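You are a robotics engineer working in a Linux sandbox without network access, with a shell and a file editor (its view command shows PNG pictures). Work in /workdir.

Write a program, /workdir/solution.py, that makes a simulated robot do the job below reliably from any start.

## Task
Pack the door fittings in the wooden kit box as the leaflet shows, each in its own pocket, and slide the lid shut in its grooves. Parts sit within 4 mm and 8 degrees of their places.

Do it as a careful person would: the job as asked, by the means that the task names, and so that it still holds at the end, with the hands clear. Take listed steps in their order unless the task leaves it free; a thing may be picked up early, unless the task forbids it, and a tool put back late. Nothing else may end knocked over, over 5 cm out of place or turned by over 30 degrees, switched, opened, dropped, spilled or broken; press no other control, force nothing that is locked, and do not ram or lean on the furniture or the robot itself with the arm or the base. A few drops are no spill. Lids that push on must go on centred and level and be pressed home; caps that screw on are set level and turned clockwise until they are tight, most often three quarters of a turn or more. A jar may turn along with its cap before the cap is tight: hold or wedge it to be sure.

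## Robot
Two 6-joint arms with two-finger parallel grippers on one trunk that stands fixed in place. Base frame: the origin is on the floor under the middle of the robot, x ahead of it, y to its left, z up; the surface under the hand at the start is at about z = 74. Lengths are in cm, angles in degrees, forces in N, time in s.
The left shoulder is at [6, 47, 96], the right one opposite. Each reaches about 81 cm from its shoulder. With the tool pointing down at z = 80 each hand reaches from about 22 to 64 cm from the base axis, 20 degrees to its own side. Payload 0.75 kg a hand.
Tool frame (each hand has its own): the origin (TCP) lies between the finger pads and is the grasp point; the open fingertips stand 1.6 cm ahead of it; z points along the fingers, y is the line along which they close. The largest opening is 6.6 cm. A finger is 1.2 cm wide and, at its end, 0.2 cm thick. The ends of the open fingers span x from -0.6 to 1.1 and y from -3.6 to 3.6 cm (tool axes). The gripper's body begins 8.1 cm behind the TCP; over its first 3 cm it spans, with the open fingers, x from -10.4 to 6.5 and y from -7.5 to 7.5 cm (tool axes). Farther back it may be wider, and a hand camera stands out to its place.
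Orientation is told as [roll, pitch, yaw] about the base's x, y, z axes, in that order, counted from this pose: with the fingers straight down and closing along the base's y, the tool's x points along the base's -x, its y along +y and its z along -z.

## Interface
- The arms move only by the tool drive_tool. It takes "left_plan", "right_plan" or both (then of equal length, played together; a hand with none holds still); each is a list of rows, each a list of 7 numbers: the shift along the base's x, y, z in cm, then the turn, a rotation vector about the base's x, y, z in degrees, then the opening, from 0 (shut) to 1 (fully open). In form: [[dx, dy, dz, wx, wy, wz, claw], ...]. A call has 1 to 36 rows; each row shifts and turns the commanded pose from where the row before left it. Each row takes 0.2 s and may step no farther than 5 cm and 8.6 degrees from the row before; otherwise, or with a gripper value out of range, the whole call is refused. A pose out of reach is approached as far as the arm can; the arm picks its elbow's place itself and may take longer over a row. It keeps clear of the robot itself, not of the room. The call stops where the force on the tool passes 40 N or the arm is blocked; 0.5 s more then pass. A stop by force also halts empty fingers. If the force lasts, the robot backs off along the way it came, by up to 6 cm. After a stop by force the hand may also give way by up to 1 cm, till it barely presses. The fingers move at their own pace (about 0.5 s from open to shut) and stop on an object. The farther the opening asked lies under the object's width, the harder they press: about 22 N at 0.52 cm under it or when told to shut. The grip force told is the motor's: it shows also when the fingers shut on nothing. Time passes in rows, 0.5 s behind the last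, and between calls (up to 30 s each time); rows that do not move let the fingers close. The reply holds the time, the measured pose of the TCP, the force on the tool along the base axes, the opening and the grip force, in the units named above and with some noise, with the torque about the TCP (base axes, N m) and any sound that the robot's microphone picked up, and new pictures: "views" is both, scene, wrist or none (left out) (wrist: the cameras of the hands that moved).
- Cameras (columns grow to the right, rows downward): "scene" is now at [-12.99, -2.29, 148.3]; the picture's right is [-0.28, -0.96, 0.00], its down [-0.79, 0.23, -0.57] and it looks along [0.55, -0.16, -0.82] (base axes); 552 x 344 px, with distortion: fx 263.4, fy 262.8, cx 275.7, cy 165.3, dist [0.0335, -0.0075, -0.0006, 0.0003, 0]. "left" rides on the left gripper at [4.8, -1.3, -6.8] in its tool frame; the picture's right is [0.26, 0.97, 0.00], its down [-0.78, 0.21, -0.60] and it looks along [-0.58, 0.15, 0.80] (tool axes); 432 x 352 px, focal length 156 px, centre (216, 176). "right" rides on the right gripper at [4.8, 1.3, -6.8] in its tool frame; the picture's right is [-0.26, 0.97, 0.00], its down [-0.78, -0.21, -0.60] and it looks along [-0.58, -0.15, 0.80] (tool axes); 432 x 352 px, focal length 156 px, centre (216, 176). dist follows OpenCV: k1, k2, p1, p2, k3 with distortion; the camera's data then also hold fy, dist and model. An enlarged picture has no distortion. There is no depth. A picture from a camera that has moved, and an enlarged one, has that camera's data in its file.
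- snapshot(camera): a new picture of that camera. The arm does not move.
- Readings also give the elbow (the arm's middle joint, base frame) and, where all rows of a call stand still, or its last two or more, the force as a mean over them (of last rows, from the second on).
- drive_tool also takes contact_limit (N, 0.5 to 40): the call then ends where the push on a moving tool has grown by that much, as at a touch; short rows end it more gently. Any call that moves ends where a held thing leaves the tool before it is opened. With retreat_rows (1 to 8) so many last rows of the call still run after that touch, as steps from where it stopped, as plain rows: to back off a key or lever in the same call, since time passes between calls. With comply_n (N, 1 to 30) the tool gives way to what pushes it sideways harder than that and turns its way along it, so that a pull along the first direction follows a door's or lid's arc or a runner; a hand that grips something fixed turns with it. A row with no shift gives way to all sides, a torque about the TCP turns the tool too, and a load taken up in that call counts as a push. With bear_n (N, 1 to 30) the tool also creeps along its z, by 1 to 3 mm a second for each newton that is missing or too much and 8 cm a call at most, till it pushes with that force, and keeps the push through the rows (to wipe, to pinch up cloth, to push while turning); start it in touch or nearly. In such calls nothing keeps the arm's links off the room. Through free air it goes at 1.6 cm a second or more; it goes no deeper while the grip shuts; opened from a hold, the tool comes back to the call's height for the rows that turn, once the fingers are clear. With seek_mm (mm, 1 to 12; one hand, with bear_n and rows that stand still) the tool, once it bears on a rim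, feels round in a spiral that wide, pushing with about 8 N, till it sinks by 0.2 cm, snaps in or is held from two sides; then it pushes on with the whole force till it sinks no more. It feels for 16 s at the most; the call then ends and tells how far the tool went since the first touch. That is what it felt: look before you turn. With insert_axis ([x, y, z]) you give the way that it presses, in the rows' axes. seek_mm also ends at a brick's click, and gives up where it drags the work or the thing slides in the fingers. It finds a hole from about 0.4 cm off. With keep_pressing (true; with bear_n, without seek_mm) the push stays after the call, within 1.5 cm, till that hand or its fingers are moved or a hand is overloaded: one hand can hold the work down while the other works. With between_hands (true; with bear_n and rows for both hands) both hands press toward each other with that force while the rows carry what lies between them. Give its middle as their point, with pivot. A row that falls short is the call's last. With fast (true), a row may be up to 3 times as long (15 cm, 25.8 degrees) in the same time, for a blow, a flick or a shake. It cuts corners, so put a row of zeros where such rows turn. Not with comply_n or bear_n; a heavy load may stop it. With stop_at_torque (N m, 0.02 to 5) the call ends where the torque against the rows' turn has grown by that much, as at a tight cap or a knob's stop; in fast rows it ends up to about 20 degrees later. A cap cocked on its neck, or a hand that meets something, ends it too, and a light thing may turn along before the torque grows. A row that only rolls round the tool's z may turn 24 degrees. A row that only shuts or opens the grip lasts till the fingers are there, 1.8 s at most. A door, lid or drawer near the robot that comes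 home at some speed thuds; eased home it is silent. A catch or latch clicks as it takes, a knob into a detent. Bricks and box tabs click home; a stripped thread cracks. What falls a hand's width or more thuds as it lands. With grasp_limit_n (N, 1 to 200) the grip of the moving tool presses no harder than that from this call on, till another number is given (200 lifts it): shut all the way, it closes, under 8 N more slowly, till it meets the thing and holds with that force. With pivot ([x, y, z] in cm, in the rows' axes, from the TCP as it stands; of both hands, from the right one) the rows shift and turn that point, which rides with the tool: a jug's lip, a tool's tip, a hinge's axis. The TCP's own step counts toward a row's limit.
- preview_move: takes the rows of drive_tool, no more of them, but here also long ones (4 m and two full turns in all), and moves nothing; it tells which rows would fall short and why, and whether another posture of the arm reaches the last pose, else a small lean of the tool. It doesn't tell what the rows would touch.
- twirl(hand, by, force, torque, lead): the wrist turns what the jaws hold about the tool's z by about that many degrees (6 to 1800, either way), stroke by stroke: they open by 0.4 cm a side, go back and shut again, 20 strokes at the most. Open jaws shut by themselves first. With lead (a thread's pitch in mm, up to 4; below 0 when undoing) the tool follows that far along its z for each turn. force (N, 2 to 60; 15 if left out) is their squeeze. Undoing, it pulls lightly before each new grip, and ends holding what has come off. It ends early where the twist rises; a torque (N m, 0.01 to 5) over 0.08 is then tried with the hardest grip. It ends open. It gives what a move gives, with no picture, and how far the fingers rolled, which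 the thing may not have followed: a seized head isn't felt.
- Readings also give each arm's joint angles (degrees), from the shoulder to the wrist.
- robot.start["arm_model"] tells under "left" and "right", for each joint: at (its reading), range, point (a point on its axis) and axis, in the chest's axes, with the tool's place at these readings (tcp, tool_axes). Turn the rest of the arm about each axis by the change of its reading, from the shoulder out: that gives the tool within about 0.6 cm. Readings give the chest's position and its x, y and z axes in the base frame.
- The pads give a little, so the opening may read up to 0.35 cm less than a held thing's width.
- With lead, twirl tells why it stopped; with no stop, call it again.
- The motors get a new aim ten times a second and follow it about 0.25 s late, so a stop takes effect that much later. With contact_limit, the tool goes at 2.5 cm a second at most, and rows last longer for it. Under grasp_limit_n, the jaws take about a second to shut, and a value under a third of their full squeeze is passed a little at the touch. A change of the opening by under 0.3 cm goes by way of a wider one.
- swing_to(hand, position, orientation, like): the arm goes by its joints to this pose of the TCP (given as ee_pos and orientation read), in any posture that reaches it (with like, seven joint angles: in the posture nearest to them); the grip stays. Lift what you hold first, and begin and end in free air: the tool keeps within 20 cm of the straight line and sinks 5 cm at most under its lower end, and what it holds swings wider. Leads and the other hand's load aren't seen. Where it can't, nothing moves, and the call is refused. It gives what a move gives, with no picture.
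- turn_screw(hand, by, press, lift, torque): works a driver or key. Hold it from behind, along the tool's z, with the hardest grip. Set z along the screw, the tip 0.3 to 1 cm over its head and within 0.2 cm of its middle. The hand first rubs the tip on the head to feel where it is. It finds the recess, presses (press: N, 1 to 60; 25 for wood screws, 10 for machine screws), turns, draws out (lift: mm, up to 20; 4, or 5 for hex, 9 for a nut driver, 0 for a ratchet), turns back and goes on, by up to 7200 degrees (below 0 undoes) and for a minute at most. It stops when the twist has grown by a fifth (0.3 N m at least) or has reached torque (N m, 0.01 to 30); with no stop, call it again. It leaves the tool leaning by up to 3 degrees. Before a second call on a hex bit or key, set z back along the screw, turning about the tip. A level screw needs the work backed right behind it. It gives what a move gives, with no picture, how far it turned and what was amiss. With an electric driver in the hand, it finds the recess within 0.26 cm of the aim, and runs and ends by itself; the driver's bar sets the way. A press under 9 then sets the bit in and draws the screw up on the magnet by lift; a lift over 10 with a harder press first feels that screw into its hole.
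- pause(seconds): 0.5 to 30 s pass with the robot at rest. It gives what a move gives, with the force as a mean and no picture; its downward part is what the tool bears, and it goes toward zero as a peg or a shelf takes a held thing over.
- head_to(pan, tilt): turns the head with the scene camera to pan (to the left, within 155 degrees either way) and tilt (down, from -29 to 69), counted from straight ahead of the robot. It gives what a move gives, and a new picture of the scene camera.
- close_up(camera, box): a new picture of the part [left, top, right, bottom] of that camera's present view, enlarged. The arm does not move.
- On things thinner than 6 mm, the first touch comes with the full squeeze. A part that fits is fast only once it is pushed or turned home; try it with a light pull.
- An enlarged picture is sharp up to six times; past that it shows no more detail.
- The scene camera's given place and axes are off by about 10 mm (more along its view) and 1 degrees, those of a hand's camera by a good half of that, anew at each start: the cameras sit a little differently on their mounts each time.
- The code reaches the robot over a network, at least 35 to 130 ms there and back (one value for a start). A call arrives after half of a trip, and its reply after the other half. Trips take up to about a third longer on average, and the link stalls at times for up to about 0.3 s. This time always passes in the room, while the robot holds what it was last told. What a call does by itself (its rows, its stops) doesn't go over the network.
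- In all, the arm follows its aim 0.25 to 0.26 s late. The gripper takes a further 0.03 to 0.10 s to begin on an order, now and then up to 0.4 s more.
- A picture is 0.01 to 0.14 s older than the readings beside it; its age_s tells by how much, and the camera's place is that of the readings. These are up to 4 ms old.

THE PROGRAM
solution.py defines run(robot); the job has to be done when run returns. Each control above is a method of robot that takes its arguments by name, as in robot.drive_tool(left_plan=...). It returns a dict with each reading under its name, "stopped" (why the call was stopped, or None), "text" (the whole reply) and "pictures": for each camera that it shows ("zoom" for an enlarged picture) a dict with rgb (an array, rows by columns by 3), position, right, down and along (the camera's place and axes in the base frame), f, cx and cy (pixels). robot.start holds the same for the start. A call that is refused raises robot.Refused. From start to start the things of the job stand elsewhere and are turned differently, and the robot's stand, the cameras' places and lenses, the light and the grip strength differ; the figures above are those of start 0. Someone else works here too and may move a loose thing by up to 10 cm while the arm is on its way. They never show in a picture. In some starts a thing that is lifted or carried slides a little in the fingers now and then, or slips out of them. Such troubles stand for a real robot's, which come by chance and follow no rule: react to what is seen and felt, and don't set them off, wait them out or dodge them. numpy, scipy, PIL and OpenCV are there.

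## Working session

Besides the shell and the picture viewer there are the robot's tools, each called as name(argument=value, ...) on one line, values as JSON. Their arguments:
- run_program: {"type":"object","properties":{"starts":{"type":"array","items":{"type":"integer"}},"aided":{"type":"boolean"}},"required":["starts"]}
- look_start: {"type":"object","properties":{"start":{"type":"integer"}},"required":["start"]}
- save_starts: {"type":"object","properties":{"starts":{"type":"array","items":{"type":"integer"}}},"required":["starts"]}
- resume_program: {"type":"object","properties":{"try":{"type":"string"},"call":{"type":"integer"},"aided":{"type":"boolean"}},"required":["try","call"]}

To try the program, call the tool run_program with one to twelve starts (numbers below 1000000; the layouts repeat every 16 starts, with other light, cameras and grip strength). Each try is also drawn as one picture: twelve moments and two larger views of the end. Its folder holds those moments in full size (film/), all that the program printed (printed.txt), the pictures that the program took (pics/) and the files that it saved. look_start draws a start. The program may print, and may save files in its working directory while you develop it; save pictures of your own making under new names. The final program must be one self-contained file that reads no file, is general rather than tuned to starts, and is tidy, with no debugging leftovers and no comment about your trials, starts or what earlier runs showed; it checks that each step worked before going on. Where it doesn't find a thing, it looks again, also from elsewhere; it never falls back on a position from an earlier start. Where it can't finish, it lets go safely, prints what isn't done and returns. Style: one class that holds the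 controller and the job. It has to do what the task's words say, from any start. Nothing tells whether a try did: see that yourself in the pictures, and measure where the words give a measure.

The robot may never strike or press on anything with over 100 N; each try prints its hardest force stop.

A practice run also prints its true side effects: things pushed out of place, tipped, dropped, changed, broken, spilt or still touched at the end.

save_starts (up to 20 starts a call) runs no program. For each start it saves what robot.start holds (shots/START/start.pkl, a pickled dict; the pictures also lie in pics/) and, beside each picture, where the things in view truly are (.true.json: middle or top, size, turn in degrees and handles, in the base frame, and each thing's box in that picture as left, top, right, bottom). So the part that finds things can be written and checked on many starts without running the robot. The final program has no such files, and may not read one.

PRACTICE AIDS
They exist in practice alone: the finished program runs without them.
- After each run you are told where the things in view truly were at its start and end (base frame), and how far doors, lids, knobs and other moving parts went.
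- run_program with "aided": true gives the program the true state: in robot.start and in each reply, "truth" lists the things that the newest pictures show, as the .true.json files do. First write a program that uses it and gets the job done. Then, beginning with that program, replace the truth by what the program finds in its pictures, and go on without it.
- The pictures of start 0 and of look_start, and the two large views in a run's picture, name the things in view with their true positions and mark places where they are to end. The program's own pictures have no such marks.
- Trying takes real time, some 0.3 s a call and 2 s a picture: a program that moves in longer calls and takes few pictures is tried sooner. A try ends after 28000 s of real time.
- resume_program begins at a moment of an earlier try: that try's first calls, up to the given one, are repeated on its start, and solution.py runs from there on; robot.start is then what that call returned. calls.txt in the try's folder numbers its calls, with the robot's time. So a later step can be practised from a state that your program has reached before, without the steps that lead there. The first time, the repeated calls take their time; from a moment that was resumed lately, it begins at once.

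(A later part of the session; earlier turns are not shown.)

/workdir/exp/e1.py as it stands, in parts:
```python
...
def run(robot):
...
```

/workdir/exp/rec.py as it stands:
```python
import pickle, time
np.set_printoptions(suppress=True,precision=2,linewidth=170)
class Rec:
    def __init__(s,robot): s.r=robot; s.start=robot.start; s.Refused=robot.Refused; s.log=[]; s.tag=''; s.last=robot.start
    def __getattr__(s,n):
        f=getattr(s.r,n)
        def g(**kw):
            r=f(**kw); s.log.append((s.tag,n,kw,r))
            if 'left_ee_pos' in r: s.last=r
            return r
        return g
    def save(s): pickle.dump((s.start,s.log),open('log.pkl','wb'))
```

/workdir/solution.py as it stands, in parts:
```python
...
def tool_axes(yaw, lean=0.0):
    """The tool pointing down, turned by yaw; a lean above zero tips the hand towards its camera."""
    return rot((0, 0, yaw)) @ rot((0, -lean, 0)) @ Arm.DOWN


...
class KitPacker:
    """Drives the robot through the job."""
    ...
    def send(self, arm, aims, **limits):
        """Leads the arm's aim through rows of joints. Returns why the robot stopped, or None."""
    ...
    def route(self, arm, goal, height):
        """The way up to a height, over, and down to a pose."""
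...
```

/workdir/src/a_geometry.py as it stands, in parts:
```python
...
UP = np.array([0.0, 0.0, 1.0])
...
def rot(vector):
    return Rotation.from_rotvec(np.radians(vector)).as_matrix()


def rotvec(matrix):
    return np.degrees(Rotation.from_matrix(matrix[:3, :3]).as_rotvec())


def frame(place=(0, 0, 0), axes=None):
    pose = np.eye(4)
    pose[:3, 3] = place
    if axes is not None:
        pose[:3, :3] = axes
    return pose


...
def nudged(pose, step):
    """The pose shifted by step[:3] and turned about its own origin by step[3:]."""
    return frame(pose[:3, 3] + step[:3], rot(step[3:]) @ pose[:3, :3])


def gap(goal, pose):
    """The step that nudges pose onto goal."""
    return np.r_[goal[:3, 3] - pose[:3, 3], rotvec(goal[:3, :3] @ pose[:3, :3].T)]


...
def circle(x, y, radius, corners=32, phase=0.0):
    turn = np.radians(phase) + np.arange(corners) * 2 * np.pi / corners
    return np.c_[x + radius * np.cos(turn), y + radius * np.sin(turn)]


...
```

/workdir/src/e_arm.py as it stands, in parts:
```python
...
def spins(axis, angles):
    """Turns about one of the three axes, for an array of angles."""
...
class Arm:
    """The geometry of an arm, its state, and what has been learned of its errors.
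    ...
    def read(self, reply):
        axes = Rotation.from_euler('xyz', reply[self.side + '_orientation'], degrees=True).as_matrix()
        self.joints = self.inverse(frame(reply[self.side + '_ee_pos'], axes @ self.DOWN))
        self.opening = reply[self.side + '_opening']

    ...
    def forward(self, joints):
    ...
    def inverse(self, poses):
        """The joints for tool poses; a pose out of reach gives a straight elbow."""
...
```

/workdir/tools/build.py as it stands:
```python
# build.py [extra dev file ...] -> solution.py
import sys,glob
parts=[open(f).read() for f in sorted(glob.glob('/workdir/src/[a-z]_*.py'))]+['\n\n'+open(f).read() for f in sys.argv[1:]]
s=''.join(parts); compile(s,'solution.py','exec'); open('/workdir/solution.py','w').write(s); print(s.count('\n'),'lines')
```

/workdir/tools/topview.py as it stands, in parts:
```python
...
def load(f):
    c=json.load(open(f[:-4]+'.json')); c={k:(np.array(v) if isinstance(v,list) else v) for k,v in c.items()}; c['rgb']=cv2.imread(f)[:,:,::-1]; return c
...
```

```bash
cd /workdir; cut -c1-175 runs/007_start0/out.txt | head -100
```

```text
route  left t 3.6 [ 0.1  -0.05 -0.54  0.6   0.1  -0.2 ] | sag [-0.91 -0.18  0.89  0.55 -0.9  -0.65] play [0.14 0.59 0.46 0.16 0.14 0.16]
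route  right t 7.7 [ 0.18  0.13 -0.58 -1.   -0.2  -0.1 ] | sag [ 1.76 -0.17  0.96 -0.96 -1.22  1.71] play [0.08 0.59 0.46 0.14 0.12 0.08]
route  left t 13.2 [ 0.74  0.1   0.77 -0.22 -1.03  0.68] | sag [-0.51  0.01 -0.02  1.29 -0.5  -1.08] play [0.06 0.55 0.65 0.13 0.05 0.13]
  fit 0 0.95 611 [ 1.54 -0.54 -0.92 -2.25  1.15  1.72]
  fit 1 0.92 159 [ 1.13 -0.46 -0.2  -2.27  0.46  1.77]
  cal [-0.    0.46 -0.16  1.85  1.1   0.24 -0.04  0.01 -0.27 -0.2   0.16  0.03] [ 60.95  -4.17 -85.8   37.63  -4.59 -89.87]
route  left t 16.8 [0.17 0.06 0.   0.14 0.54 0.53] | sag [-0.36 -0.35 -0.74  1.08  0.3  -1.07] play [0.18 0.57 0.69 0.03 0.03 0.13]
  fit 0 0.9 613 [ 0.4   0.77  0.09 -0.23 -0.23  0.03]
  fit 1 0.84 103 [ 0.36 -0.16 -0.04  0.53 -0.09  0.17]
  cal [ 0.1   0.3   0.2   2.23  0.66 -0.42  0.32  0.06 -0.73 -0.22  0.45 -0.07] [ 61.05  -2.73 -85.33  37.77  -4.02 -89.29]
route  left t 21.8 [-0.16 -0.03  0.01 -1.07 -1.06 -0.74] | sag [-0.55  0.72  1.06  1.13 -1.   -0.66] play [0.17 0.51 0.6  0.03 0.03 0.23]
  fit 0 0.97 284 [-0.4  -1.14 -0.15  0.46 -0.33  0.39]
  fit 1 0.93 176 [-0.33 -0.46  0.13 -0.85 -0.94  0.93]
  cal [ 0.24 -0.05 -0.26  2.11  0.37  1.35  0.96 -0.61 -0.87  0.16  0.58  0.2 ] [ 59.92  -3.89 -86.89  36.65  -4.27 -90.9 ]
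route  left t 26.8 [ 0.46 -0.26 -0.03 -1.89 -0.46  0.14] | sag [-0.15  0.84  1.25  0.51 -2.37 -0.28] play [0.03 0.51 0.76 0.03 0.72 0.09]
  fit 0 0.97 166 [ 0.01  0.12  0.21  0.21 -0.76  0.12]
  fit 1 1.0 254 [ 0.06 -0.4  -0.05  0.12 -0.17  0.01]
  cal [ 0.13  0.02  0.14  1.92  0.21  1.31  1.01 -0.69 -0.99 -0.01  0.39  0.2 ] [ 59.62  -3.84 -86.87  36.37  -4.57 -90.88]
route  left t 37.3 [ 0.19 -0.15 -0.2   0.37  1.6   0.45] | sag [ 0.39 -0.29 -0.34 -0.74 -0.97  0.71] play [0.03 0.56 0.64 0.03 0.63 0.03]
  fit 0 0.98 45 [ 0.18  0.11  0.03  0.17 -0.32  0.15]
  fit 1 1.0 107 [ 0.01 -0.17  0.03 -0.13 -0.09 -0.04]
  cal [-0.01  0.26  0.26  1.93  0.37  0.95  1.03 -0.66 -0.83 -0.04  0.31  0.16] [ 59.57  -3.77 -86.59  36.33  -4.65 -90.61]
route  left t 43.0 [-0.06 -0.04  0.32  1.52 -0.35 -0.  ] | sag [-0.09 -0.78 -1.89  0.35  0.76 -0.31] play [0.03 0.59 0.57 0.03 0.54 0.03]
  fit 0 0.96 583 [ 0.08  0.01  0.03 -0.06  0.05 -0.04]
  fit 1 0.95 177 [ 0.01 -0.09  0.12 -0.25 -0.15 -0.02]
  cal [ 0.07 -0.02 -0.12  1.96  0.49  0.83  1.04 -0.68 -0.86 -0.08  0.28  0.14] [ 59.77  -3.71 -86.38  36.52  -4.72 -90.42]
route  left t 47.9 [-0.18  0.17  0.97 -0.43 -1.53  0.31] | sag [-0.46  0.65 -0.51  2.17 -0.36 -2.02] play [0.07 0.96 0.64 0.03 0.6  0.03]
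  fit 0 0.88 561 [ 0.14  0.03 -0.04 -0.21 -0.04  0.1 ]
  fit 1 0.92 220 [-0.01 -0.03  0.01 -0.1  -0.17  0.11]
  cal [ 0.08 -0.03 -0.18  2.    0.57  0.82  1.04 -0.68 -0.86 -0.07  0.29  0.14] [ 59.8   -3.68 -86.36  36.54  -4.7  -90.41]
route  left t 53.9 [-0.17 -0.19 -0.49 -0.19  2.33 -0.65] | sag [ 0.04 -0.29 -2.    0.39  0.8  -0.4 ] play [0.04 1.34 0.56 0.03 0.54 0.03]
  settle left t 55.9 [-0.2   0.06  0.07 -0.17  0.61 -0.28] | sag [ 0.08 -0.1  -1.8   0.06  0.81 -0.09] play [0.08 1.31 0.36 0.36 0.56 0.33]
  settle left t 57.6 [-0.16  0.01 -0.16  0.13  0.41 -0.28] | sag [ 0.07 -0.19 -1.81 -0.06  0.81  0.05] play [0.07 1.22 0.35 0.42 0.56 0.41]
  settle left t 59.5 [-0.05 -0.09 -0.04 -0.27  0.1   0.02] | sag [ 0.06 -0.19 -1.78 -0.14  0.7   0.07] play [0.08 1.22 0.34 0.45 0.51 0.42]
route wall spacer left t 75.2 [-0.49  0.42 -0.77  0.22 -1.53  0.06] | sag [-0.57  0.06  0.66  1.33 -2.53 -1.68] play [0.04 1.21 0.46 0.38 0.67 0.33]
  settle left t 77.1 [-0.16  0.05 -0.36  0.26  0.49 -0.22] | sag [-0.6  -0.26  0.74  1.26 -2.68 -1.54] play [0.07 0.9  0.46 0.31 0.68 0.2 ]
  settle left t 78.7 [ 0.18 -0.05  0.01 -0.09 -0.24  0.1 ] | sag [-0.57 -0.3   0.63  1.32 -2.76 -1.59] play [0.05 0.94 0.46 0.26 0.69 0.15]
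  settle left t 80.1 [-0.07 -0.05 -0.01 -0.14  0.34  0.09] | sag [-0.54 -0.33  0.59  1.14 -2.68 -1.47] play [0.07 0.96 0.5  0.14 0.68 0.07]
route wall spacer left t 86.6 [ 0.09 -0.09  0.06  0.76  0.7  -0.26] | sag [-0.6  -0.54  0.23  1.24 -2.05 -1.5 ] play [0.05 1.03 0.29 0.08 0.65 0.08]
  settle left t 88.3 [ 0.19 -0.11  0.1   0.32  0.27  0.22] | sag [-0.6  -0.72 -0.18  1.31 -1.62 -1.5 ] play [0.05 1.05 0.44 0.1  1.08 0.08]
  settle left t 89.9 [ 0.21 -0.17  0.04 -0.05 -0.21  0.3 ] | sag [-0.6  -0.83 -0.39  1.38 -1.61 -1.8 ] play [0.05 1.06 0.48 0.11 1.09 0.12]
  settle left t 91.5 [-0.09  0.03  0.06  0.23  0.34 -0.09] | sag [-0.62 -0.82 -0.45  1.36 -1.61 -1.76] play [0.05 1.06 0.49 0.11 1.09 0.11]
route wall spacer left t 97.8 [-0.17  0.23  0.02 -0.26  1.89  0.11] | sag [-0.13 -0.91 -0.64  1.36 -0.89 -0.62] play [0.03 1.06 0.4  0.11 0.71 0.03]
  settle left t 99.7 [-0.11 -0.17 -0.02 -1.15  0.92  0.29] | sag [ 0.25 -0.95 -0.67 -0.11 -0.9   0.62] play [0.12 1.06 0.4  0.41 0.71 0.4 ]
  settle left t 101.5 [-0.09 -0.01  0.02 -0.1   0.37  0.29] | sag [ 0.31 -0.95 -0.7  -0.42 -0.9   0.71] play [0.13 1.06 0.41 0.44 0.71 0.41]
  settle left t 103.1 [-0.11  0.02  0.   -0.03  0.3   0.09] | sag [ 0.33 -0.95 -0.68 -0.57 -0.75  0.8 ] play [0.13 1.06 0.4  0.45 0.72 0.42]
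route coach screw left t 112.3 [ 0.25 -0.12  0.91 -0.15 -2.66  0.2 ] | sag [-0.21  0.7   0.42  1.1  -2.28 -0.74] play [0.16 0.98 0.46 0.37 0.8  0.34]
  settle left t 114.3 [-0.11 -0.12  0.21 -0.33 -0.02 -0.25] | sag [-0.27  0.87  0.53  0.96 -2.31 -0.59] play [0.16 1.15 0.47 0.24 0.8  0.2 ]
  settle left t 116.0 [-0.09  0.08 -0.04  0.17  0.27  0.05] | sag [-0.26  0.87  0.56  0.94 -2.2  -0.59] play [0.16 1.15 0.47 0.25 0.8  0.2 ]
  settle left t 117.4 [ 0.06 -0.2   0.03 -0.3  -0.38 -0.15] | sag [-0.34  0.87  0.55  0.94 -2.42 -0.59] play [0.09 1.14 0.47 0.25 0.58 0.2 ]
route coach screw left t 123.7 [-0.01  0.01 -0.13  1.2   1.22  0.13] | sag [-0.36  0.49 -0.17  0.94 -1.63 -0.72] play [0.1  1.32 0.43 0.25 0.13 0.26]
  settle left t 125.5 [-0.02  0.1  -0.01  0.76  0.68  0.1 ] | sag [-0.35  0.18 -0.59  1.06 -0.74 -0.84] play [0.1  1.35 0.84 0.28 0.33 0.27]
  settle left t 127.2 [-0.08  0.03 -0.04  0.21  0.49 -0.13] | sag [-0.33  0.06 -0.73  0.96 -0.41 -0.69] play [0.1  1.36 0.89 0.26 0.37 0.26]
  settle left t 128.8 [ 0.02  0.06  0.16 -0.   -0.11 -0.04] | sag [-0.31  0.17 -0.68  0.99 -0.38 -0.67] play [0.11 1.35 0.88 0.25 0.37 0.27]
route coach screw left t 135.1 [ 0.14 -0.27  0.2  -1.    1.18 -0.13] | sag [-0.12 -0.   -1.25  0.32  0.1  -0.09] play [0.14 1.36 0.46 0.03 0.11 0.05]
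  settle left t 136.9 [ 0.08  0.04  0.01 -0.54  0.66 -0.15] | sag [ 0.15 -0.09 -1.4  -0.24  0.27  0.55] play [0.16 1.37 0.49 0.15 0.13 0.18]
  settle left t 138.6 [-0.04 -0.02 -0.01 -0.21  0.41  0.24] | sag [ 0.22 -0.13 -1.48 -0.49  0.4   0.61] play [0.16 1.37 0.5  0.18 0.15 0.19]
  settle left t 140.2 [-0.01 -0.   -0.03 -0.01  0.18  0.24] | sag [ 0.24 -0.18 -1.53 -0.55  0.46  0.56] play [0.17 1.37 0.51 0.19 0.15 0.19]
route  left t 145.9 [ 0.13  0.07 -1.58  1.67  1.52  0.38] | sag [-1.46 -1.09  0.92  0.9  -1.29 -1.26] play [0.08 1.32 0.63 0.12 0.06 0.1 ]
route  right t 150.3 [ 1.07 -0.37  0.72  0.32 -0.59 -0.39] | sag [ 0.74 -0.1  -0.06 -1.07 -0.62  0.94] play [0.03 0.57 0.68 0.16 0.03 0.12]
  fit 0 0.95 547 [-0.39 -2.38  0.58  0.3  -0.84 -2.31]
  fit 1 0.93 275 [-0.49 -1.46  0.46  0.44  0.43 -2.32]
  cal [ 0.75 -0.54 -0.21  0.17  0.01 -0.34 -0.4   0.17  0.1   0.01  0.13 -0.07] [ 58.74  -4.8  -87.56  35.46  -5.33 -91.62]
route  right t 154.0 [ 0.25 -0.23  0.05 -0.43  0.73 -0.53] | sag [ 0.49 -0.47 -0.95 -0.63  0.61  0.77] play [0.25 0.59 0.73 0.14 0.03 0.03]
  fit 0 0.81 484 [-0.15  0.23 -0.18  0.19 -0.77  0.23]
  fit 1 1.0 109 [-0.36  0.18 -0.21  0.44 -0.39  0.16]
  cal [ 0.21 -0.    0.18  0.38  0.19 -1.02 -0.92  0.39  0.31 -0.06  0.29 -0.19] [ 58.95  -4.58 -87.32  35.65  -5.2  -91.41]
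route  right t 158.9 [-0.07 -0.1  -0.11  0.76 -1.12  0.37] | sag [ 0.59  0.46  0.85 -0.82 -0.65  0.65] play [0.24 0.55 0.64 0.03 0.03 0.06]
  fit 0 0.94 204 [ 0.14  0.15 -0.24  0.33  0.22  0.18]
  fit 1 0.92 204 [ 0.    0.09  0.08  0.02  0.4  -0.01]
  cal [ 0.09 -0.07  0.09  0.32 -0.06 -1.22 -1.    0.49  0.31 -0.02  0.59 -0.22] [ 59.11  -4.43 -87.13  35.81  -5.13 -91.23]
route  right t 164.1 [ 0.73  0.38  0.24  2.35 -1.05 -0.33] | sag [ 0.14  0.76  0.93 -0.44 -2.2   0.48] play [0.05 0.53 0.7  0.03 0.84 0.03]
  fit 0 1.0 84 [-0.09 -0.04 -0.06 -0.07 -0.25 -0.05]
  fit 1 0.94 195 [-0.1  -0.09  0.01 -0.13 -0.1  -0.12]
  cal [ 0.05  0.06 -0.01  0.38  0.1  -1.34 -0.95  0.49  0.47  0.02  0.63 -0.23] [ 59.12  -4.42 -87.09  35.82  -5.13 -91.21]
route  right t 174.4 [ 0.11  0.01 -0.07 -0.7   1.84 -0.23] | sag [-0.42 -0.23 -0.66  0.82 -0.32 -0.78] play [0.03 0.58 0.59 0.03 0.72 0.03]
  fit 0 0.0 0 [0. 0. 0. 0. 0. 0.]
  fit 1 0.9 107 [ 0.04  0.07  0.12  0.19 -0.19 -0.08]
  cal [ 0.08  0.17  0.06  0.37  0.11 -1.32 -0.94  0.46  0.54 -0.01  0.6  -0.23] [ 59.11  -4.43 -87.11  35.81  -5.13 -91.23]
route  right t 180.3 [-0.    0.22  0.24 -1.01 -0.77  0.21] | sag [ 0.15 -0.6  -1.92 -0.25  0.62  0.04] play [0.03 0.6  0.53 0.03 0.67 0.03]
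  fit 0 0.96 494 [ 0.09 -0.03 -0.   -0.25 -0.37 -0.36]
  fit 1 0.91 110 [ 0.01 -0.05 -0.01 -0.   -0.08  0.03]
  cal [ 0.01  0.21  0.09  0.48  0.1  -1.43 -0.96  0.48  0.56  0.04  0.68 -0.24] [ 59.11  -4.43 -87.12  35.82  -5.14 -91.22]
route  right t 185.3 [-0.09 -0.17  0.8   0.4  -1.14 -0.9 ] | sag [ 0.49  0.52 -0.9  -2.55 -0.12  2.9 ] play [0.06 0.89 0.58 0.25 0.71 0.03]
  fit 0 0.91 607 [ 0.07  0.01 -0.05  0.24 -0.17  0.15]
  fit 1 1.0 61 [-0.04  0.83  0.15  1.03  0.75  0.33]
  cal [ 0.    0.22  0.08  0.46  0.09 -1.45 -0.98  0.48  0.56  0.03  0.73 -0.25] [ 59.13  -4.42 -87.09  35.83  -5.14 -91.2 ]
route  right t 191.0 [-0.26  0.23 -0.52  0.32  2.11  0.74] | sag [ 0.11 -0.19 -1.75 -0.28  0.58  1.13] play [0.04 1.31 0.53 0.13 0.67 0.03]
  settle right t 193.3 [-0.12 -0.19 -0.17 -0.23  0.43  0.82] | sag [ 0.05 -0.26 -1.63 -0.16  0.64  0.58] play [0.1  1.32 0.42 0.26 0.73 0.56]
  settle right t 194.9 [ 0.03  0.07  0.04  0.15 -0.18  0.32] | sag [ 0.06 -0.24 -1.64 -0.18  0.58  0.5 ] play [0.09 1.32 0.42 0.24 0.69 0.62]
  settle right t 196.5 [-0.17 -0.12 -0.27 -0.44  0.33  0.12] | sag [ 0.1  -0.39 -1.64 -0.18  0.65  0.49] play [0.12 1.16 0.42 0.24 0.63 0.62]
route track stop right t 210.9 [-0.41 -0.03 -0.54  0.17  0.67  0.58] | sag [ 0.07 -0.95 -0.99 -0.18 -0.04 -0.55] play [0.12 1.19 0.45 0.24 0.66 0.57]
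  settle right t 212.7 [-0.02  0.07  0.05  0.4   0.12 -0.61] | sag [-0.02 -0.9  -1.    0.43 -0.01 -0.56] play [0.12 1.19 0.45 0.27 0.66 0.58]
  settle right t 214.4 [-0.02 -0.01 -0.38  0.16  0.32 -0.01] | sag [-0.11 -1.26 -1.    0.66 -0.28 -0.56] play [0.13 0.84 0.45 0.28 0.4  0.58]
  settle right t 216.0 [ 0.15  0.03  0.03  0.03 -0.23 -0.11] | sag [-0.12 -1.28 -1.09  0.61 -0.32 -0.49] play [0.13 0.86 0.44 0.28 0.42 0.55]
route track stop right t 222.3 [-0.02  0.01 -0.02 -1.04 -0.91  0.09] | sag [ 0.26 -1.21 -0.93 -0.37 -0.53  0.39] play [0.11 0.83 0.45 1.25 0.49 0.31]
  settle right t 224.2 [-0.05  0.06 -0.01 -0.52 -0.6  -0.21] | sag [ 0.59 -1.1  -0.73 -0.99 -0.83  1.35] play [0.42 0.86 0.46 1.42 0.52 0.66]
  settle right t 225.8 [-0.03 -0.06  0.03 -0.26 -0.17 -0.31] | sag [ 0.64 -1.02 -0.65 -1.23 -0.86  1.74] play [0.44 0.88 0.47 1.45 0.53 0.74]
  settle right t 227.4 [ 0.02 -0.04 -0.05 -0.28  0.14 -0.11] | sag [ 0.65 -1.11 -0.72 -1.36 -0.78  1.9 ] play [0.45 0.86 0.46 1.47 0.52 0.76]
route track stop right t 233.7 [ 0.03 -0.04 -0.    0.97 -1.24 -0.2 ] | sag [ 0.52 -0.78 -0.27 -1.13 -1.55  1.65] play [0.42 0.69 0.49 1.45 0.57 0.91]
```

```bash
cd /workdir; cat > tools/servo.py <<'E'
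exec(open('/workdir/tools/dev.py').read())
def jac(a,q):
    T=a.forward(q); return np.array([gap(a.forward(q+1e-3*e),T)/1e-3 for e in np.eye(6)]).T
def series(run,h):
    st,log=pickle.load(open(run+'/log.pkl','rb')); a=Arm(h,st); C=a.pose; out=[]; C0=C
    for tag,n,kw,r in log:
        if n!='drive_tool' or h+'_plan' not in kw: continue
        cs=[]
        for row in kw[h+'_plan']: C=nudged(C,np.array(row[:6])); cs.append(C)
        q0=a.joints; a.read(r); J=jac(a,a.joints)
        W=np.r_[np.array(r.get(h+'_mean force',r[h+'_wrist_force'])),r[h+'_torque']]
        tau=(np.degrees(J[:3]/100)).T@W[:3]+J[3:].T@W[3:]
        out.append(dict(cs=np.array(cs),q=a.joints,q0=q0,tau=tau,t=r['t'],W=W))
    return a,C0,out,st
def levers(a,q):
    b,r,e,ro,be,sp=np.radians(q); T=a.forward(q); z=T[:3,2]; u=np.array([np.cos(b),np.sin(b),0])
    fore=spins(2,q[0])@spins(1,q[2]-q[1]); ax5=(fore@spins(0,q[3]))[:,1]
    return np.cos(r),np.cos(r-e),z@u,np.cross(z,-UP)@fore[:,0],np.cross(z,-UP)@ax5
if __name__=='__main__':
  for run in('runs/007_start0','runs/007_start3'):
    for h in('left','right'):
        a,C0,S,st=series(run,h)
        Q=np.array([s['q'] for s in S]); tau=np.array([s['tau'] for s in S]); C=np.array([s['cs'][-1] for s in S]); Lv=np.array([levers(a,q) for q in Q])
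        def res(x):
            A=C@frame((0,0,0),rot(x[3:6])); A[:,:3,3]+=x[:3]; lead=a.inverse(A)-Q
            m=tau*x[6:12]; m[:,1]+=Lv[:,:3]@x[12:15]+x[19]; m[:,2]+=Lv[:,1:3]@x[15:17]+x[20]; m[:,3]+=Lv[:,3]*x[17]; m[:,4]+=Lv[:,4]*x[18]
            return np.r_[(lead-m).ravel(),x*1e-2]
        s=least_squares(res,np.zeros(21)); x=s.x
        print(run,h,'off',x[:6],'deg/Nm',x[6:12],'grav',x[12:],'rms',s.fun[:-21].reshape(-1,6).std(0))
        print('  start',st[h+'_ee_pos'],st[h+'_orientation'],'cmd0',C0[:3,3]+x[:3],rotvec(C0[:3,:3]@rot(x[3:6])@Arm.DOWN),'tau std',tau.std(0))
E
python3 tools/servo.py
```

```text
runs/007_start0 left off [-0.04  0.    0.89  0.92 -0.66  0.02] deg/Nm [ 0.02 -0.07 -0.06 -0.3  -0.03  0.49] grav [ 1.15 -0.68  1.13 -0.41 -0.32 -0.6   0.27  0.95 -0.07] rms [0.09 0.3  0.18 0.14 0.21 0.22]
  start [31.4, 16.41, 104.83] [0.6, 0.4, -0.1] cmd0 [ 31.36  16.41 105.72] [-0.32 -0.26 -0.12] tau std [0.28 0.97 1.85 0.13 1.06 0.04]
runs/007_start0 right off [-0.13 -0.11  0.8  -0.89 -0.54 -0.03] deg/Nm [-0.06 -0.06 -0.03 -0.45 -0.09 -0.92] grav [ 1.05  0.1   0.15 -0.2  -0.24 -0.36 -0.22  0.39 -0.12] rms [0.13 0.29 0.18 0.2  0.16 0.25]
  start [26.28, -12.24, 107.06] [-0.6, 0.3, 0.1] cmd0 [ 26.15 -12.35 107.86] [ 0.29 -0.24  0.13] tau std [0.36 1.06 2.   0.11 1.14 0.04]
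runs/007_start3 left off [-0.09  0.09  0.68  0.69 -0.91  0.07] deg/Nm [-0.08  0.07 -0.07 -0.09 -0.04 -2.2 ] grav [ 1.09 -0.9   0.67 -0.04 -0.1  -0.12 -0.19  1.52 -0.07] rms [0.12 0.24 0.17 0.17 0.2  0.25]
  start [35.21, 22.6, 105.03] [0.5, 0.6, 0.0] cmd0 [ 35.12  22.69 105.71] [-0.19 -0.31 -0.07] tau std [0.32 0.85 2.03 0.12 1.11 0.03]
runs/007_start3 right off [ 0.16  0.01  1.   -0.95 -0.75  0.04] deg/Nm [-0.17 -0.2  -0.03 -0.78 -0.06 -0.05] grav [ 0.9   0.52 -0.38  0.03 -0.58  0.26  0.03 -0.08 -0.44] rms [0.14 0.29 0.24 0.2  0.21 0.24]
  start [33.68, -10.87, 103.12] [-0.5, 0.4, 0.1] cmd0 [ 33.84 -10.86 104.12] [ 0.45 -0.35  0.07] tau std [0.26 0.79 1.62 0.15 0.84 0.05]
```

```bash
cd /workdir; cat > tools/servo2.py <<'E'
exec(open('/workdir/tools/servo.py').read().split("if __name__")[0])
for run in('runs/007_start0','runs/007_start3'):
    for h in('left','right'):
        a,C0,S,st=series(run,h)
        S=[s for s in S if len(s['cs'])>3 and np.abs(gap(s['cs'][-2],s['cs'][-3])).max()<1e-6 and np.abs(gap(s['cs'][-1],s['cs'][-2])).max()>1e-6]
        Q=np.array([s['q'] for s in S]); tau=np.array([s['tau'] for s in S]); C=np.array([s['cs'][-2] for s in S]); Lv=np.array([levers(a,q) for q in Q])
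        W=a.inverse(C)-a.inverse(np.array([s['cs'][-1] for s in S])); W=np.sign(W)*(np.abs(W)>.01)
        ok=(np.abs(Q-np.array([s['q0'] for s in S]))>[.15,.15,.15,.25,.25,.3])&(W!=0)
        def res(x,raw=False):
            A=C@frame((0,0,0),rot(x[3:6])); A[:,:3,3]+=x[:3]; lead=a.inverse(A)-Q
            m=W*x[6:12]; m[:,1]+=Lv[:,:3]@x[12:15]+x[19]; m[:,2]+=Lv[:,1:3]@x[15:17]+x[20]; m[:,3]+=Lv[:,3]*x[17]; m[:,4]+=Lv[:,4]*x[18]
            if raw: return lead,lead-m
            return np.r_[((lead-m)*ok).ravel(),x*1e-1]
        s=least_squares(res,np.zeros(21)); x=s.x; lead,r=res(x,True)
        print(run,h,'off',x[:6],'play',x[6:12],'grav',x[12:],'rms',np.array([r[ok[:,j],j].std() for j in range(6)]))
        print('  start',st[h+'_ee_pos'],st[h+'_orientation'],'cmd0',C0[:3,3]+x[:3],rotvec(C0[:3,:3]@rot(x[3:6])@Arm.DOWN))
        if run.endswith('0') and h=='right':
            for i,s in enumerate(S[:34]): print(Q[i].round(0),(Q[i]-s['q0']).round(1),W[i].astype(int),lead[i],tau[i].round(1))
E
python3 tools/servo2.py | sed 's/  */ /g'
```

```text
runs/007_start0 left off [-0.03 -0.01 0.95 0.93 -0.69 -0.01] play [0.08 1.04 0.48 0.14 0.37 0.13] grav [ 1.24 -0.85 0.76 -0.83 0.09 -0.09 0.79 1.16 0.19] rms [0.11 0.19 0.16 0.14 0.25 0.21]
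 start [31.4, 16.41, 104.83] [0.6, 0.4, -0.1] cmd0 [ 31.37 16.4 105.78] [-0.33 -0.29 -0.09]
runs/007_start0 right off [-0.14 -0.11 0.86 -0.94 -0.5 -0. ] play [0.11 1.06 0.34 0.63 0.31 0.37] grav [ 1.36 0.06 -0.29 -0.51 -0.34 -0.69 0.01 0.45 0.15] rms [0.11 0.21 0.19 0.37 0.25 0.31]
 start [26.28, -12.24, 107.06] [-0.6, 0.3, 0.1] cmd0 [ 26.14 -12.35 107.92] [ 0.34 -0.2 0.11]
[ 6. 121. 113. 1. 98. 6.] [-53.5 51.1 47.3 1.1 3.2 -53.3] [-1 1 1 1 1 -1] [ 0.01 0.9 -0.01 0.07 0.23 0.1 ] [-0. -0.2 -0.1 -0.1 0.1 0.1]
[52. 60. 78. 1. 62. -3.] [ 45.7 -61.4 -34.9 -0.2 -35.9 -9.3] [ 1 -1 -1 -1 -1 -1] [ 0.22 0.42 -0.73 -0.07 0.01 -0.1 ] [ 0.5 -0.4 1.9 0.1 1.1 -0. ]
[ 48. 51. 75. -10. 52. 35.] [ -3.6 -8.5 -2.6 -10.6 -10.5 37.7] [-1 -1 -1 -1 -1 1] [ 0.03 0.42 -0.85 0.01 0.33 -0.04] [-0.1 1.6 -2.5 -0.2 -1. 0. ]
[ 47. 49. 70. -0. 70. -61.] [ -1.1 -2.1 -4.9 9.7 17.7 -95.2] [-1 -1 -1 1 1 -1] [ 0.01 0.49 -0.56 0.13 0.33 -0.11] [ 0.2 1.8 -2.5 -0. -1.2 -0. ]
[ 51. 47. 72. -10. 61. -123.] [ 3.8 -2.1 1.7 -9.9 -8.3 -62.5] [ 1 -1 1 -1 -1 1] [ 0.31 0.65 0.49 -0.22 -0.44 0.33] [-0.6 -1.5 3.9 0. 2.2 -0. ]
[ 57. 52. 81. -11. 65. 124.] [ 0. -0.8 1.1 -0.1 -3.7 1.8] [ 1 -1 1 -1 -1 1] [ 0.03 0.52 0.43 -0. -0.6 -0.17] [ 0.3 -0. -0.3 0. -0.2 0. ]
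[45. 29. 45. 10. 87. 35.] [-12.1 -23. -36.3 21.1 22. -88.6] [-1 -1 1 1 -1 -1] [ 0.02 0.75 0.58 0.14 -1. -0.11] [ 0.8 -2.5 4.7 -0.1 3. 0. ]
[48. 52. 83. 3. 27. -3.] [ 3.4 22.4 38.6 -6.8 -59.2 -38.3] [ 1 1 1 -1 -1 -1] [ 0.17 2.64 0.09 -0.24 -0.47 0.42] [-0.2 -2. 0.8 -0. -0.1 0. ]
[53. 48. 85. -3. 52. 57.] [ 5.1 -3.4 1.7 -5.7 24.9 59.8] [ 1 -1 1 -1 -1 1] [ 0.15 0.28 0.04 -0.26 -0.63 0.23] [ 0. -1.5 2.7 -0. 1.1 -0. ]
[53. 47. 84. -1. 53. 55.] [-0.3 -1. -1.1 2.1 0.6 -1.5] [-1 -1 -1 1 1 -1] [-0.06 0.19 -0.75 0.26 0.79 -0.09] [ 0.2 -0.3 -0.9 -0. -0.7 -0. ]
[53. 47. 84. -0. 53. 55.] [-0.2 -0.1 0.2 0.3 0.3 -0.9] [-1 -1 1 1 1 -1] [-0.02 0.27 0.09 0.21 0.63 -0.34] [ 0.1 -0.8 0.2 -0.1 0.1 -0.1]
[53. 47. 84. -0. 53. 54.] [-0. 0.3 -0.1 -0.1 -0.3 -0.2] [ 1 1 0 -1 -1 -1] [ 0.22 2.51 -0.36 -0.23 -0.45 -0.3 ] [-0.2 -1.1 1.4 -0.1 0.3 -0. ]
[ 23. 72. 120. -1. 42. 83.] [-29.3 24.9 36.2 -0.6 -11.2 28.1] [-1 -1 1 0 -1 1] [ 0.1 -0.01 0.17 -0.08 -0.27 0.56] [-0. -0.8 -0.4 -0.1 -0.7 -0. ]
[ 24. 72. 121. -1. 41. 81.] [ 0.1 -0.7 0.7 -0. -0.8 -1.1] [-1 -1 1 1 -1 -1] [-0.07 0.12 0.19 0.21 -0.23 -0.65] [-0.1 -0.6 -0.3 -0.2 -0.6 -0.1]
[ 24. 72. 121. -1. 42. 82.] [ 0. 0.8 -0.1 0.2 0.6 0.5] [-1 1 0 1 1 0] [-0.2 1.71 -0.29 0.59 0.58 -0.53] [-0.3 -0.5 1.2 -0.1 0.8 -0. ]
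[ 23. 72. 121. -0. 41. 81.] [-0.2 -0.7 0.2 0.5 -0.4 -0.6] [-1 -1 1 1 -1 -1] [-0.13 0.02 0.03 0.33 -0.37 -0.46] [-0.1 -1. 1.8 -0. 0.5 0. ]
[ 22. 71. 120. 2. 42. -1.] [ -1. -0.3 -0.5 1.9 0.5 -82.2] [-1 -1 1 -1 -1 -1] [-0.05 -0.02 0.08 -0.22 -0.3 -0.52] [ 0.1 -1.2 2.1 -0.1 0.6 -0.1]
[ 23. 72. 120. 1. 41. -0.] [ 0.3 0. 0.1 -0.9 -0.1 0.7] [ 1 1 1 -1 -1 1] [ 0.28 1.71 0.14 -1.19 -0.45 0.44] [-0.1 -1.3 1.5 -0.1 0.1 -0.1]
[ 23. 72. 121. 0. 41. 1.] [ 0.5 0. 0.2 -0.6 -0.4 0.9] [ 1 1 1 -1 -1 1] [ 0.4 1.83 0.19 -1.34 -0.37 0.86] [ 0.3 -1. 1.5 0.1 0.2 0. ]
[ 23. 72. 121. -0. 41. 1.] [ 0.1 0.4 0.3 -0.2 -0.2 0.4] [ 1 1 1 -1 -1 1] [ 0.4 1.56 -0.03 -1.45 -0.16 0.92] [ 0.1 -0.9 1.7 -0. 0.5 -0. ]
[ 24. 71. 120. -1. 43. -78.] [ 0.4 -1. -1.3 -0.9 2.1 -79. ] [ 1 -1 1 -1 -1 -1] [ 0.22 0.03 0.21 -1.13 -0.48 -0.88] [ 0.4 -0.9 1. 0.1 0. -0.1]
[ 23. 71. 120. -0. 42. -79.] [-0.5 0.1 0.2 0.9 -0.6 -0.6] [-1 1 1 1 -1 -1] [-0.33 1.84 0.42 1.02 -0.66 -0.61] [-0.1 -0.5 -0. 0. -0.1 0. ]
[ 24. 72. 121. -1. 41. -78.] [ 0.4 0.6 0.8 -0.6 -1.1 0.2] [ 1 1 1 -1 -1 0] [ 0.22 1.77 0.15 -1.26 -0.4 -0.08] [ 0.3 -1.2 1.7 0. 0.3 -0.1]
[ 23. 72. 121. 0. 41. -79.] [-0.5 0. -0. 0.7 -0.2 -0.3] [-1 1 1 1 -1 -1] [-0.12 1.83 0.2 0.72 -0.32 -0.57] [-0.2 -0.1 -0.6 -0.1 -0.4 -0. ]
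[13. 34. 54. -0. 70. 81.] [-0.7 -0.2 -2.5 2.3 4. -2.3] [-1 -1 -1 1 1 -1] [-0.25 0.43 -0.6 0.93 0.27 -0.54] [ 0.1 -1.7 3.4 0.1 2. -0. ]
[13. 33. 54. -1. 69. 82.] [ 0.4 -0.1 0.2 -0.6 -0.4 0.6] [ 1 -1 1 -1 -1 1] [ 0.07 0.41 -0.02 -0.78 -0.23 0.51] [-0. -1.8 3. -0. 1.6 0. ]
[13. 33. 54. -0. 70. 81.] [-0.3 -0.1 -0.3 0.6 0.3 -0.4] [-1 -1 -1 1 1 -1] [-0.24 0.52 -0.44 0.61 0.06 -0.47] [ 0.3 0.5 -0.5 0.2 -0.1 -0. ]
[13. 33. 53. 1. 70. 1.] [ -0.3 -0.3 -0.4 0.7 0.4 -80.7] [ 1 -1 1 -1 -1 -1] [-0.06 0.48 -0.12 -0.48 0.02 -0.7 ] [ 0.2 1.6 -3.3 -0. -1.9 -0.1]
[13. 33. 54. 0. 70. 1.] [ 0.1 0. 0.1 -0.4 -0.2 0.4] [ 1 1 1 -1 -1 1] [ 0.09 2.14 0.01 -0.64 -0.06 0.07] [ 0.5 1.3 -2.6 0.1 -1.5 0. ]
[13. 33. 54. -0. 70. 1.] [ 0.2 0. 0.3 -0.2 -0.2 0.2] [ 1 1 1 -1 -1 1] [ 0.07 2.49 -0.04 -0.74 -0.08 0.04] [ 0. -1. 0.4 -0. -0.2 0. ]
[13. 33. 54. -0. 69. 1.] [ 0. 0.1 0.3 -0.2 -0.2 -0.3] [ 1 1 1 -1 -1 0] [ 0.1 2.63 -0.27 -0.7 0.08 -0.12] [-0.2 0.9 -3.8 -0.2 -2.7 -0. ]
[ 13. 33. 52. -0. 72. -79.] [ 0.1 -0.5 -1.8 -0.1 2.4 -79.9] [ 1 -1 1 -1 -1 -1] [ 0.13 0.16 -0.35 -0.93 -0.09 -0.47] [ 0.2 0.2 -0.7 -0. -0.4 -0. ]
[ 13. 33. 53. -0. 71. -79.] [-0.4 0. 0.5 0.3 -0.9 0.2] [-1 1 1 0 -1 1] [-0.06 2.39 -0.19 -0.15 -0.11 0.42] [-0.3 -1.2 0.7 -0.1 0.1 0.1]
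[ 13. 33. 54. -1. 70. -78.] [ 0.5 0.2 0.9 -0.4 -1.2 0.2] [ 1 1 1 -1 -1 1] [ 0.2 2.77 -0.18 -0.79 0.03 0.24] [-0.2 -0.1 -2.2 -0.1 -2. -0. ]
runs/007_start3 left off [-0.07 0.07 0.73 0.66 -0.96 0.11] play [0.08 0.93 0.38 0.33 0.31 0.19] grav [ 1.21 -0.57 0.65 -0.04 0.43 0.76 0.09 1.19 -0.14] rms [0.14 0.13 0.19 0.29 0.21 0.24]
 start [35.21, 22.6, 105.03] [0.5, 0.6, 0.0] cmd0 [ 35.14 22.67 105.76] [-0.16 -0.36 -0.11]
runs/007_start3 right off [ 0.14 0.03 1.04 -0.96 -0.73 0.03] play [0.15 1. 0.45 0.69 0.23 0.18] grav [ 1.39 0.26 -0.53 -0.14 -0.73 0.86 0.09 0.14 -0.32] rms [0.16 0.24 0.21 0.47 0.21 0.23]
 start [33.68, -10.87, 103.12] [-0.5, 0.4, 0.1] cmd0 [ 33.82 -10.84 104.16] [ 0.46 -0.33 0.07]
```

```bash
cd /workdir; cat > tools/servo3.py <<'E'
exec(open('/workdir/tools/servo.py').read().split("if __name__")[0])
def feats(a,q):
    T=a.forward(q); z=T[...,:3,2]; b,r,e=np.radians(q[...,:3]).T; u=np.stack([np.cos(b),np.sin(b),0*b],-1)
    fore=spins(2,q[...,0])@spins(1,q[...,2]-q[...,1]); ax5=(fore@spins(0,q[...,3]))[...,1]; m=np.cross(z,-UP); mx=np.cross(T[...,:3,0],-UP)
    v=np.stack([-np.sin(b),np.cos(b),0*b],-1)
    return np.cos(r),np.cos(r-e),(z*u).sum(-1),(m*fore[...,0]).sum(-1),(m*ax5).sum(-1),(mx*v).sum(-1),(mx*fore[...,0]).sum(-1),(mx*ax5).sum(-1)
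for run in sys.argv[1:]:
    for h in('left','right'):
        a,C0,S,st=series(run,h); N=14
        C=np.array([np.concatenate([np.tile(s['cs'][:1],(N,1,1)),s['cs']])[-N:] for s in S])
        Q=np.array([s['q'] for s in S]); Q0=np.array([s['q0'] for s in S]); f=feats(a,Q)
        long=np.array([len(s['cs'])>N for s in S])
        def res(x,raw=False):
            A=C@frame((0,0,0),rot(x[3:6])); A[...,:3,3]+=x[:3]; aim=a.inverse(A)
            sag=np.zeros_like(Q); sag[:,1]=x[12]*f[0]+x[13]*f[1]+x[14]*f[2]+x[19]+x[22]*f[5]; sag[:,2]=x[15]*f[1]+x[16]*f[2]+x[20]+x[23]*f[5]; sag[:,3]=x[17]*f[3]+x[24]*f[6]; sag[:,4]=x[18]*f[4]+x[25]*f[7]
            w=np.abs(x[6:12])+np.zeros_like(Q); w[:,1]+=x[21]*(f[0]-.5)
            q=np.where(long[:,None],aim[:,0]-sag,Q0)
            for k in range(N):
                c=aim[:,k]-sag; q=np.clip(q,c-w,c+w); q=q+(c-q)*x[26]*(1+2.5*(k==N-1))
            if raw: return q-Q
            return np.r_[(q-Q).ravel(),x*3e-2]
        x0=np.zeros(27); x0[6:12]=[.1,.7,.4,.1,.2,.1]
        s=least_squares(res,x0,loss='soft_l1',f_scale=.1); x=s.x; r=res(x,True)
        print(run,h,'off',x[:6],'play',x[6:12],x[21].round(2),'creep',x[26].round(3),'\n  J2',x[[12,13,14,19,22]],'J3',x[[15,16,20,23]],'J4',x[[17,24]],'J5',x[[18,25]],'\n  rms',r.std(0),'med',np.median(np.abs(r),0))
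        print('  start',st[h+'_ee_pos'],st[h+'_orientation'],'cmd0',C0[:3,3]+x[:3],rotvec(C0[:3,:3]@rot(x[3:6])@Arm.DOWN),'lead0',a.inverse(frame(C0[:3,3]+x[:3],C0[:3,:3]@rot(x[3:6])))-a.inverse(C0))
E
python3 tools/servo3.py runs/007_start0 runs/007_start3| sed 's/  */ /g'
```

```text
runs/007_start0 left off [-0.05 -0. 0.89 0.95 -0.65 -0.01] play [0.1 1.05 0.5 0.16 0.17 0.2 ] 0.37 creep 0.004 
 J2 [1. 0.2 0.67 0.42 0.03] J3 [-0.92 0.32 0.26 -0.02] J4 [-0.32 -0.08] J5 [0.3 0.03] 
 rms [0.08 0.13 0.15 0.12 0.16 0.19] med [0.03 0.07 0.08 0.07 0.1 0.13]
 start [31.4, 16.41, 104.83] [0.6, 0.4, -0.1] cmd0 [ 31.35 16.41 105.72] [-0.35 -0.25 -0.09] lead0 [ 0. 0.84 -0.6 -0.11 0.29 -0.01]
runs/007_start0 right off [-0.13 -0.12 0.85 -0.91 -0.52 -0.01] play [0.12 1.04 0.26 0.18 0.15 0.09] 0.57 creep 0.002 
 J2 [ 1.06 0.75 -0.07 0.07 0.02] J3 [-0.7 -0.2 0.4 0.07] J4 [-0.47 0. ] J5 [-0.23 -0.03] 
 rms [0.09 0.13 0.15 0.17 0.17 0.24] med [0.07 0.05 0.07 0.14 0.09 0.15]
 start [26.28, -12.24, 107.06] [-0.6, 0.3, 0.1] cmd0 [ 26.15 -12.36 107.91] [ 0.31 -0.22 0.12] lead0 [ 0.07 0.95 -0.35 0.01 0.25 0.06]
runs/007_start3 left off [-0.07 0.07 0.75 0.71 -0.93 0.05] play [0.12 0.04 0.36 0.15 0.21 0.18] -1.06 creep 0.003 
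 J2 [ 1.11 -1.57 1.62 1.89 0.07] J3 [-0.48 0.67 0.22 0.07] J4 [ 0.03 -0.05] J5 [-0.23 -0.17] 
 rms [0.12 0.25 0.16 0.15 0.16 0.2 ] med [0.05 0.07 0.07 0.08 0.09 0.07]
 start [35.21, 22.6, 105.03] [0.5, 0.6, 0.0] cmd0 [ 35.14 22.67 105.78] [-0.21 -0.33 -0.05] lead0 [-0.01 0.99 -0.19 0.05 0.01 0.04]
runs/007_start3 right off [ 0.21 0.05 1.01 -0.96 -0.79 0.02] play [0.16 1.06 0.48 0.15 0.22 0.09] 0.75 creep 0.001 
 J2 [ 1.16 0.82 -0.53 -0.33 -0.15] J3 [-0.07 -0.7 -0.52 0.02] J4 [0.21 0.07] J5 [-0.22 0.06] 
 rms [0.14 0.14 0.18 0.18 0.19 0.23] med [0.07 0.06 0.08 0.11 0.15 0.13]
 start [33.68, -10.87, 103.12] [-0.5, 0.4, 0.1] cmd0 [ 33.89 -10.82 104.13] [ 0.46 -0.39 0.08] lead0 [-0.15 0.49 -1.18 -0.04 0.43 -0.14]
```

```bash
cd /workdir
cat > exp/e2.py <<'E'
def run(robot):
    R=Rec(robot); k=KitPacker(R); a=k.right; rng=np.random.default_rng(0); D=[]
    a.aim=a.joints+[0,.9,-.5,0,.2,0]
    for g in(frame((36,-3,86),tool_axes(20,0)),frame((36,-28,84),tool_axes(100,10))):
        k.send(a,k.route(a,g,88)); q0=a.aim.copy(); k.send(a,np.array([q0]*3))
        amp=np.array([.6,1.8,1.2,.7,.7,.7]); s=np.r_[np.arange(1,9),np.arange(7,-9,-1),np.arange(-7,9),np.arange(7,-1,-1)]/8
        for x in s: k.send(a,(q0+amp*x)[None]); D.append((R.last['t'],a.aim-q0,a.joints-q0,R.last['right_wrist_force']))
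        for i in range(14):
            k.send(a,(q0+amp*rng.uniform(-1,1,6))[None]); D.append((R.last['t'],a.aim-q0,a.joints-q0,R.last['right_wrist_force']))
            if i<6: k.send(a,np.array([a.aim]*5)); D.append((R.last['t'],a.aim-q0,a.joints-q0,R.last['right_wrist_force']))
    pickle.dump(D,open('d.pkl','wb')); R.save()
E
python3 tools/build.py exp/rec.py exp/e2.py
```

```text
749 lines
```

run_program(starts=[3])

```text
start 3: the program ran to its end; ended at 128 s after 140 calls; force stops 0; side effects: none; picture: runs/008_start3/film.png
truly, at the start (base frame, cm): wooden kit box middle [55.8, 0.7, 77.4], turned -93.0 degrees; sliding lid middle [34.6, -1.1, 75.2], turned -88.0 degrees; wall spacer middle [40.5, 21.2, 75.9], turned -8.0 degrees; wall spacer middle [63.7, 24.4, 75.9], turned -110.0 degrees; wall spacer middle [31.4, 27.9, 75.9], turned 32.0 degrees; wall spacer middle [29.1, 19.8, 75.9], turned -144.0 degrees; coach screw middle [48.3, 32.5, 76.0], turned -89.0 degrees; coach screw middle [48.4, 29.1, 76.0], turned -89.0 degrees; coach screw middle [44.1, 37.3, 74.6], turned -90.0 degrees; coach screw middle [39.0, 30.1, 74.6], turned -85.0 degrees; track stop middle [33.9, -25.4, 75.8], turned 30.0 degrees; track stop middle [39.9, -24.6, 75.8], turned -73.0 degrees; anti-jump disc middle [55.2, -24.8, 74.9], turned 11.0 degrees; anti-jump disc middle [43.8, -36.8, 74.9], turned 167.0 degrees; floor guide middle [29.7, -39.5, 75.7], turned 84.0 degrees; wax pot middle [47.0, -24.5, 76.3], turned 132.0 degrees
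truly, at the end (base frame, cm): wooden kit box middle [55.8, 0.7, 77.4], turned -93.0 degrees; sliding lid middle [34.6, -1.1, 75.2], turned -88.0 degrees; wall spacer middle [40.5, 21.2, 75.9], turned -8.0 degrees; wall spacer middle [63.7, 24.4, 75.9], turned -110.0 degrees; wall spacer middle [31.4, 27.9, 75.9], turned 32.0 degrees; wall spacer middle [29.1, 19.8, 75.9], turned -144.0 degrees; coach screw middle [48.3, 32.5, 76.0], turned -89.0 degrees; coach screw middle [48.4, 29.1, 76.0], turned -89.0 degrees; coach screw middle [44.1, 37.3, 74.6], turned -90.0 degrees; coach screw middle [39.0, 30.1, 74.6], turned -85.0 degrees; track stop middle [33.9, -25.4, 75.8], turned 30.0 degrees; track stop middle [39.9, -24.6, 75.8], turned -73.0 degrees; anti-jump disc middle [55.2, -24.8, 74.9], turned 11.0 degrees; anti-jump disc middle [43.8, -36.8, 74.9], turned 167.0 degrees; floor guide middle [29.7, -39.5, 75.7], turned 84.0 degrees; wax pot middle [47.0, -24.5, 76.3], turned 132.0 degrees
```

```bash
cd /workdir; python3 -c "import matplotlib; print(matplotlib.__version__)"; cat > /tmp/p.py <<'E'
import pickle,numpy as np,cv2
D=pickle.load(open('/workdir/runs/008_start3/d.pkl','rb'))
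A=np.array([d[1] for d in D]);Q=np.array([d[2] for d in D]); n=len(D)//2
im=np.full((900,1500,3),255,np.uint8)
for j in range(6):
    amp=np.abs(A[:,j]).max()*1.25; y0=75+150*j
    for c in range(2):
        s=slice(c*n,(c+1)*n); q=Q[s,j]-Q[s,j][8:40].mean()+A[s,j][8:40].mean()
        for v,col in((A[s,j],(200,0,0)),(q,(0,0,220))):
            p=np.c_[20+750*c+np.arange(n)*10.5,y0-v/amp*72].astype(np.int32); cv2.polylines(im,[p],False,col,1,cv2.LINE_AA)
            for x in p: cv2.circle(im,tuple(map(int,x)),2,col,-1)
    cv2.putText(im,f'J{j+1} {amp/1.25:.1f}',(2,y0-55),0,.5,(0,0,0))
cv2.imwrite('/tmp/a.png',im)
E
python3 /tmp/p.py
```

```text
Traceback (most recent call last):
  File "<string>", line 1, in <module>
    import matplotlib; print(matplotlib.__version__)
    ^^^^^^^^^^^^^^^^^
ModuleNotFoundError: No module named 'matplotlib'
```

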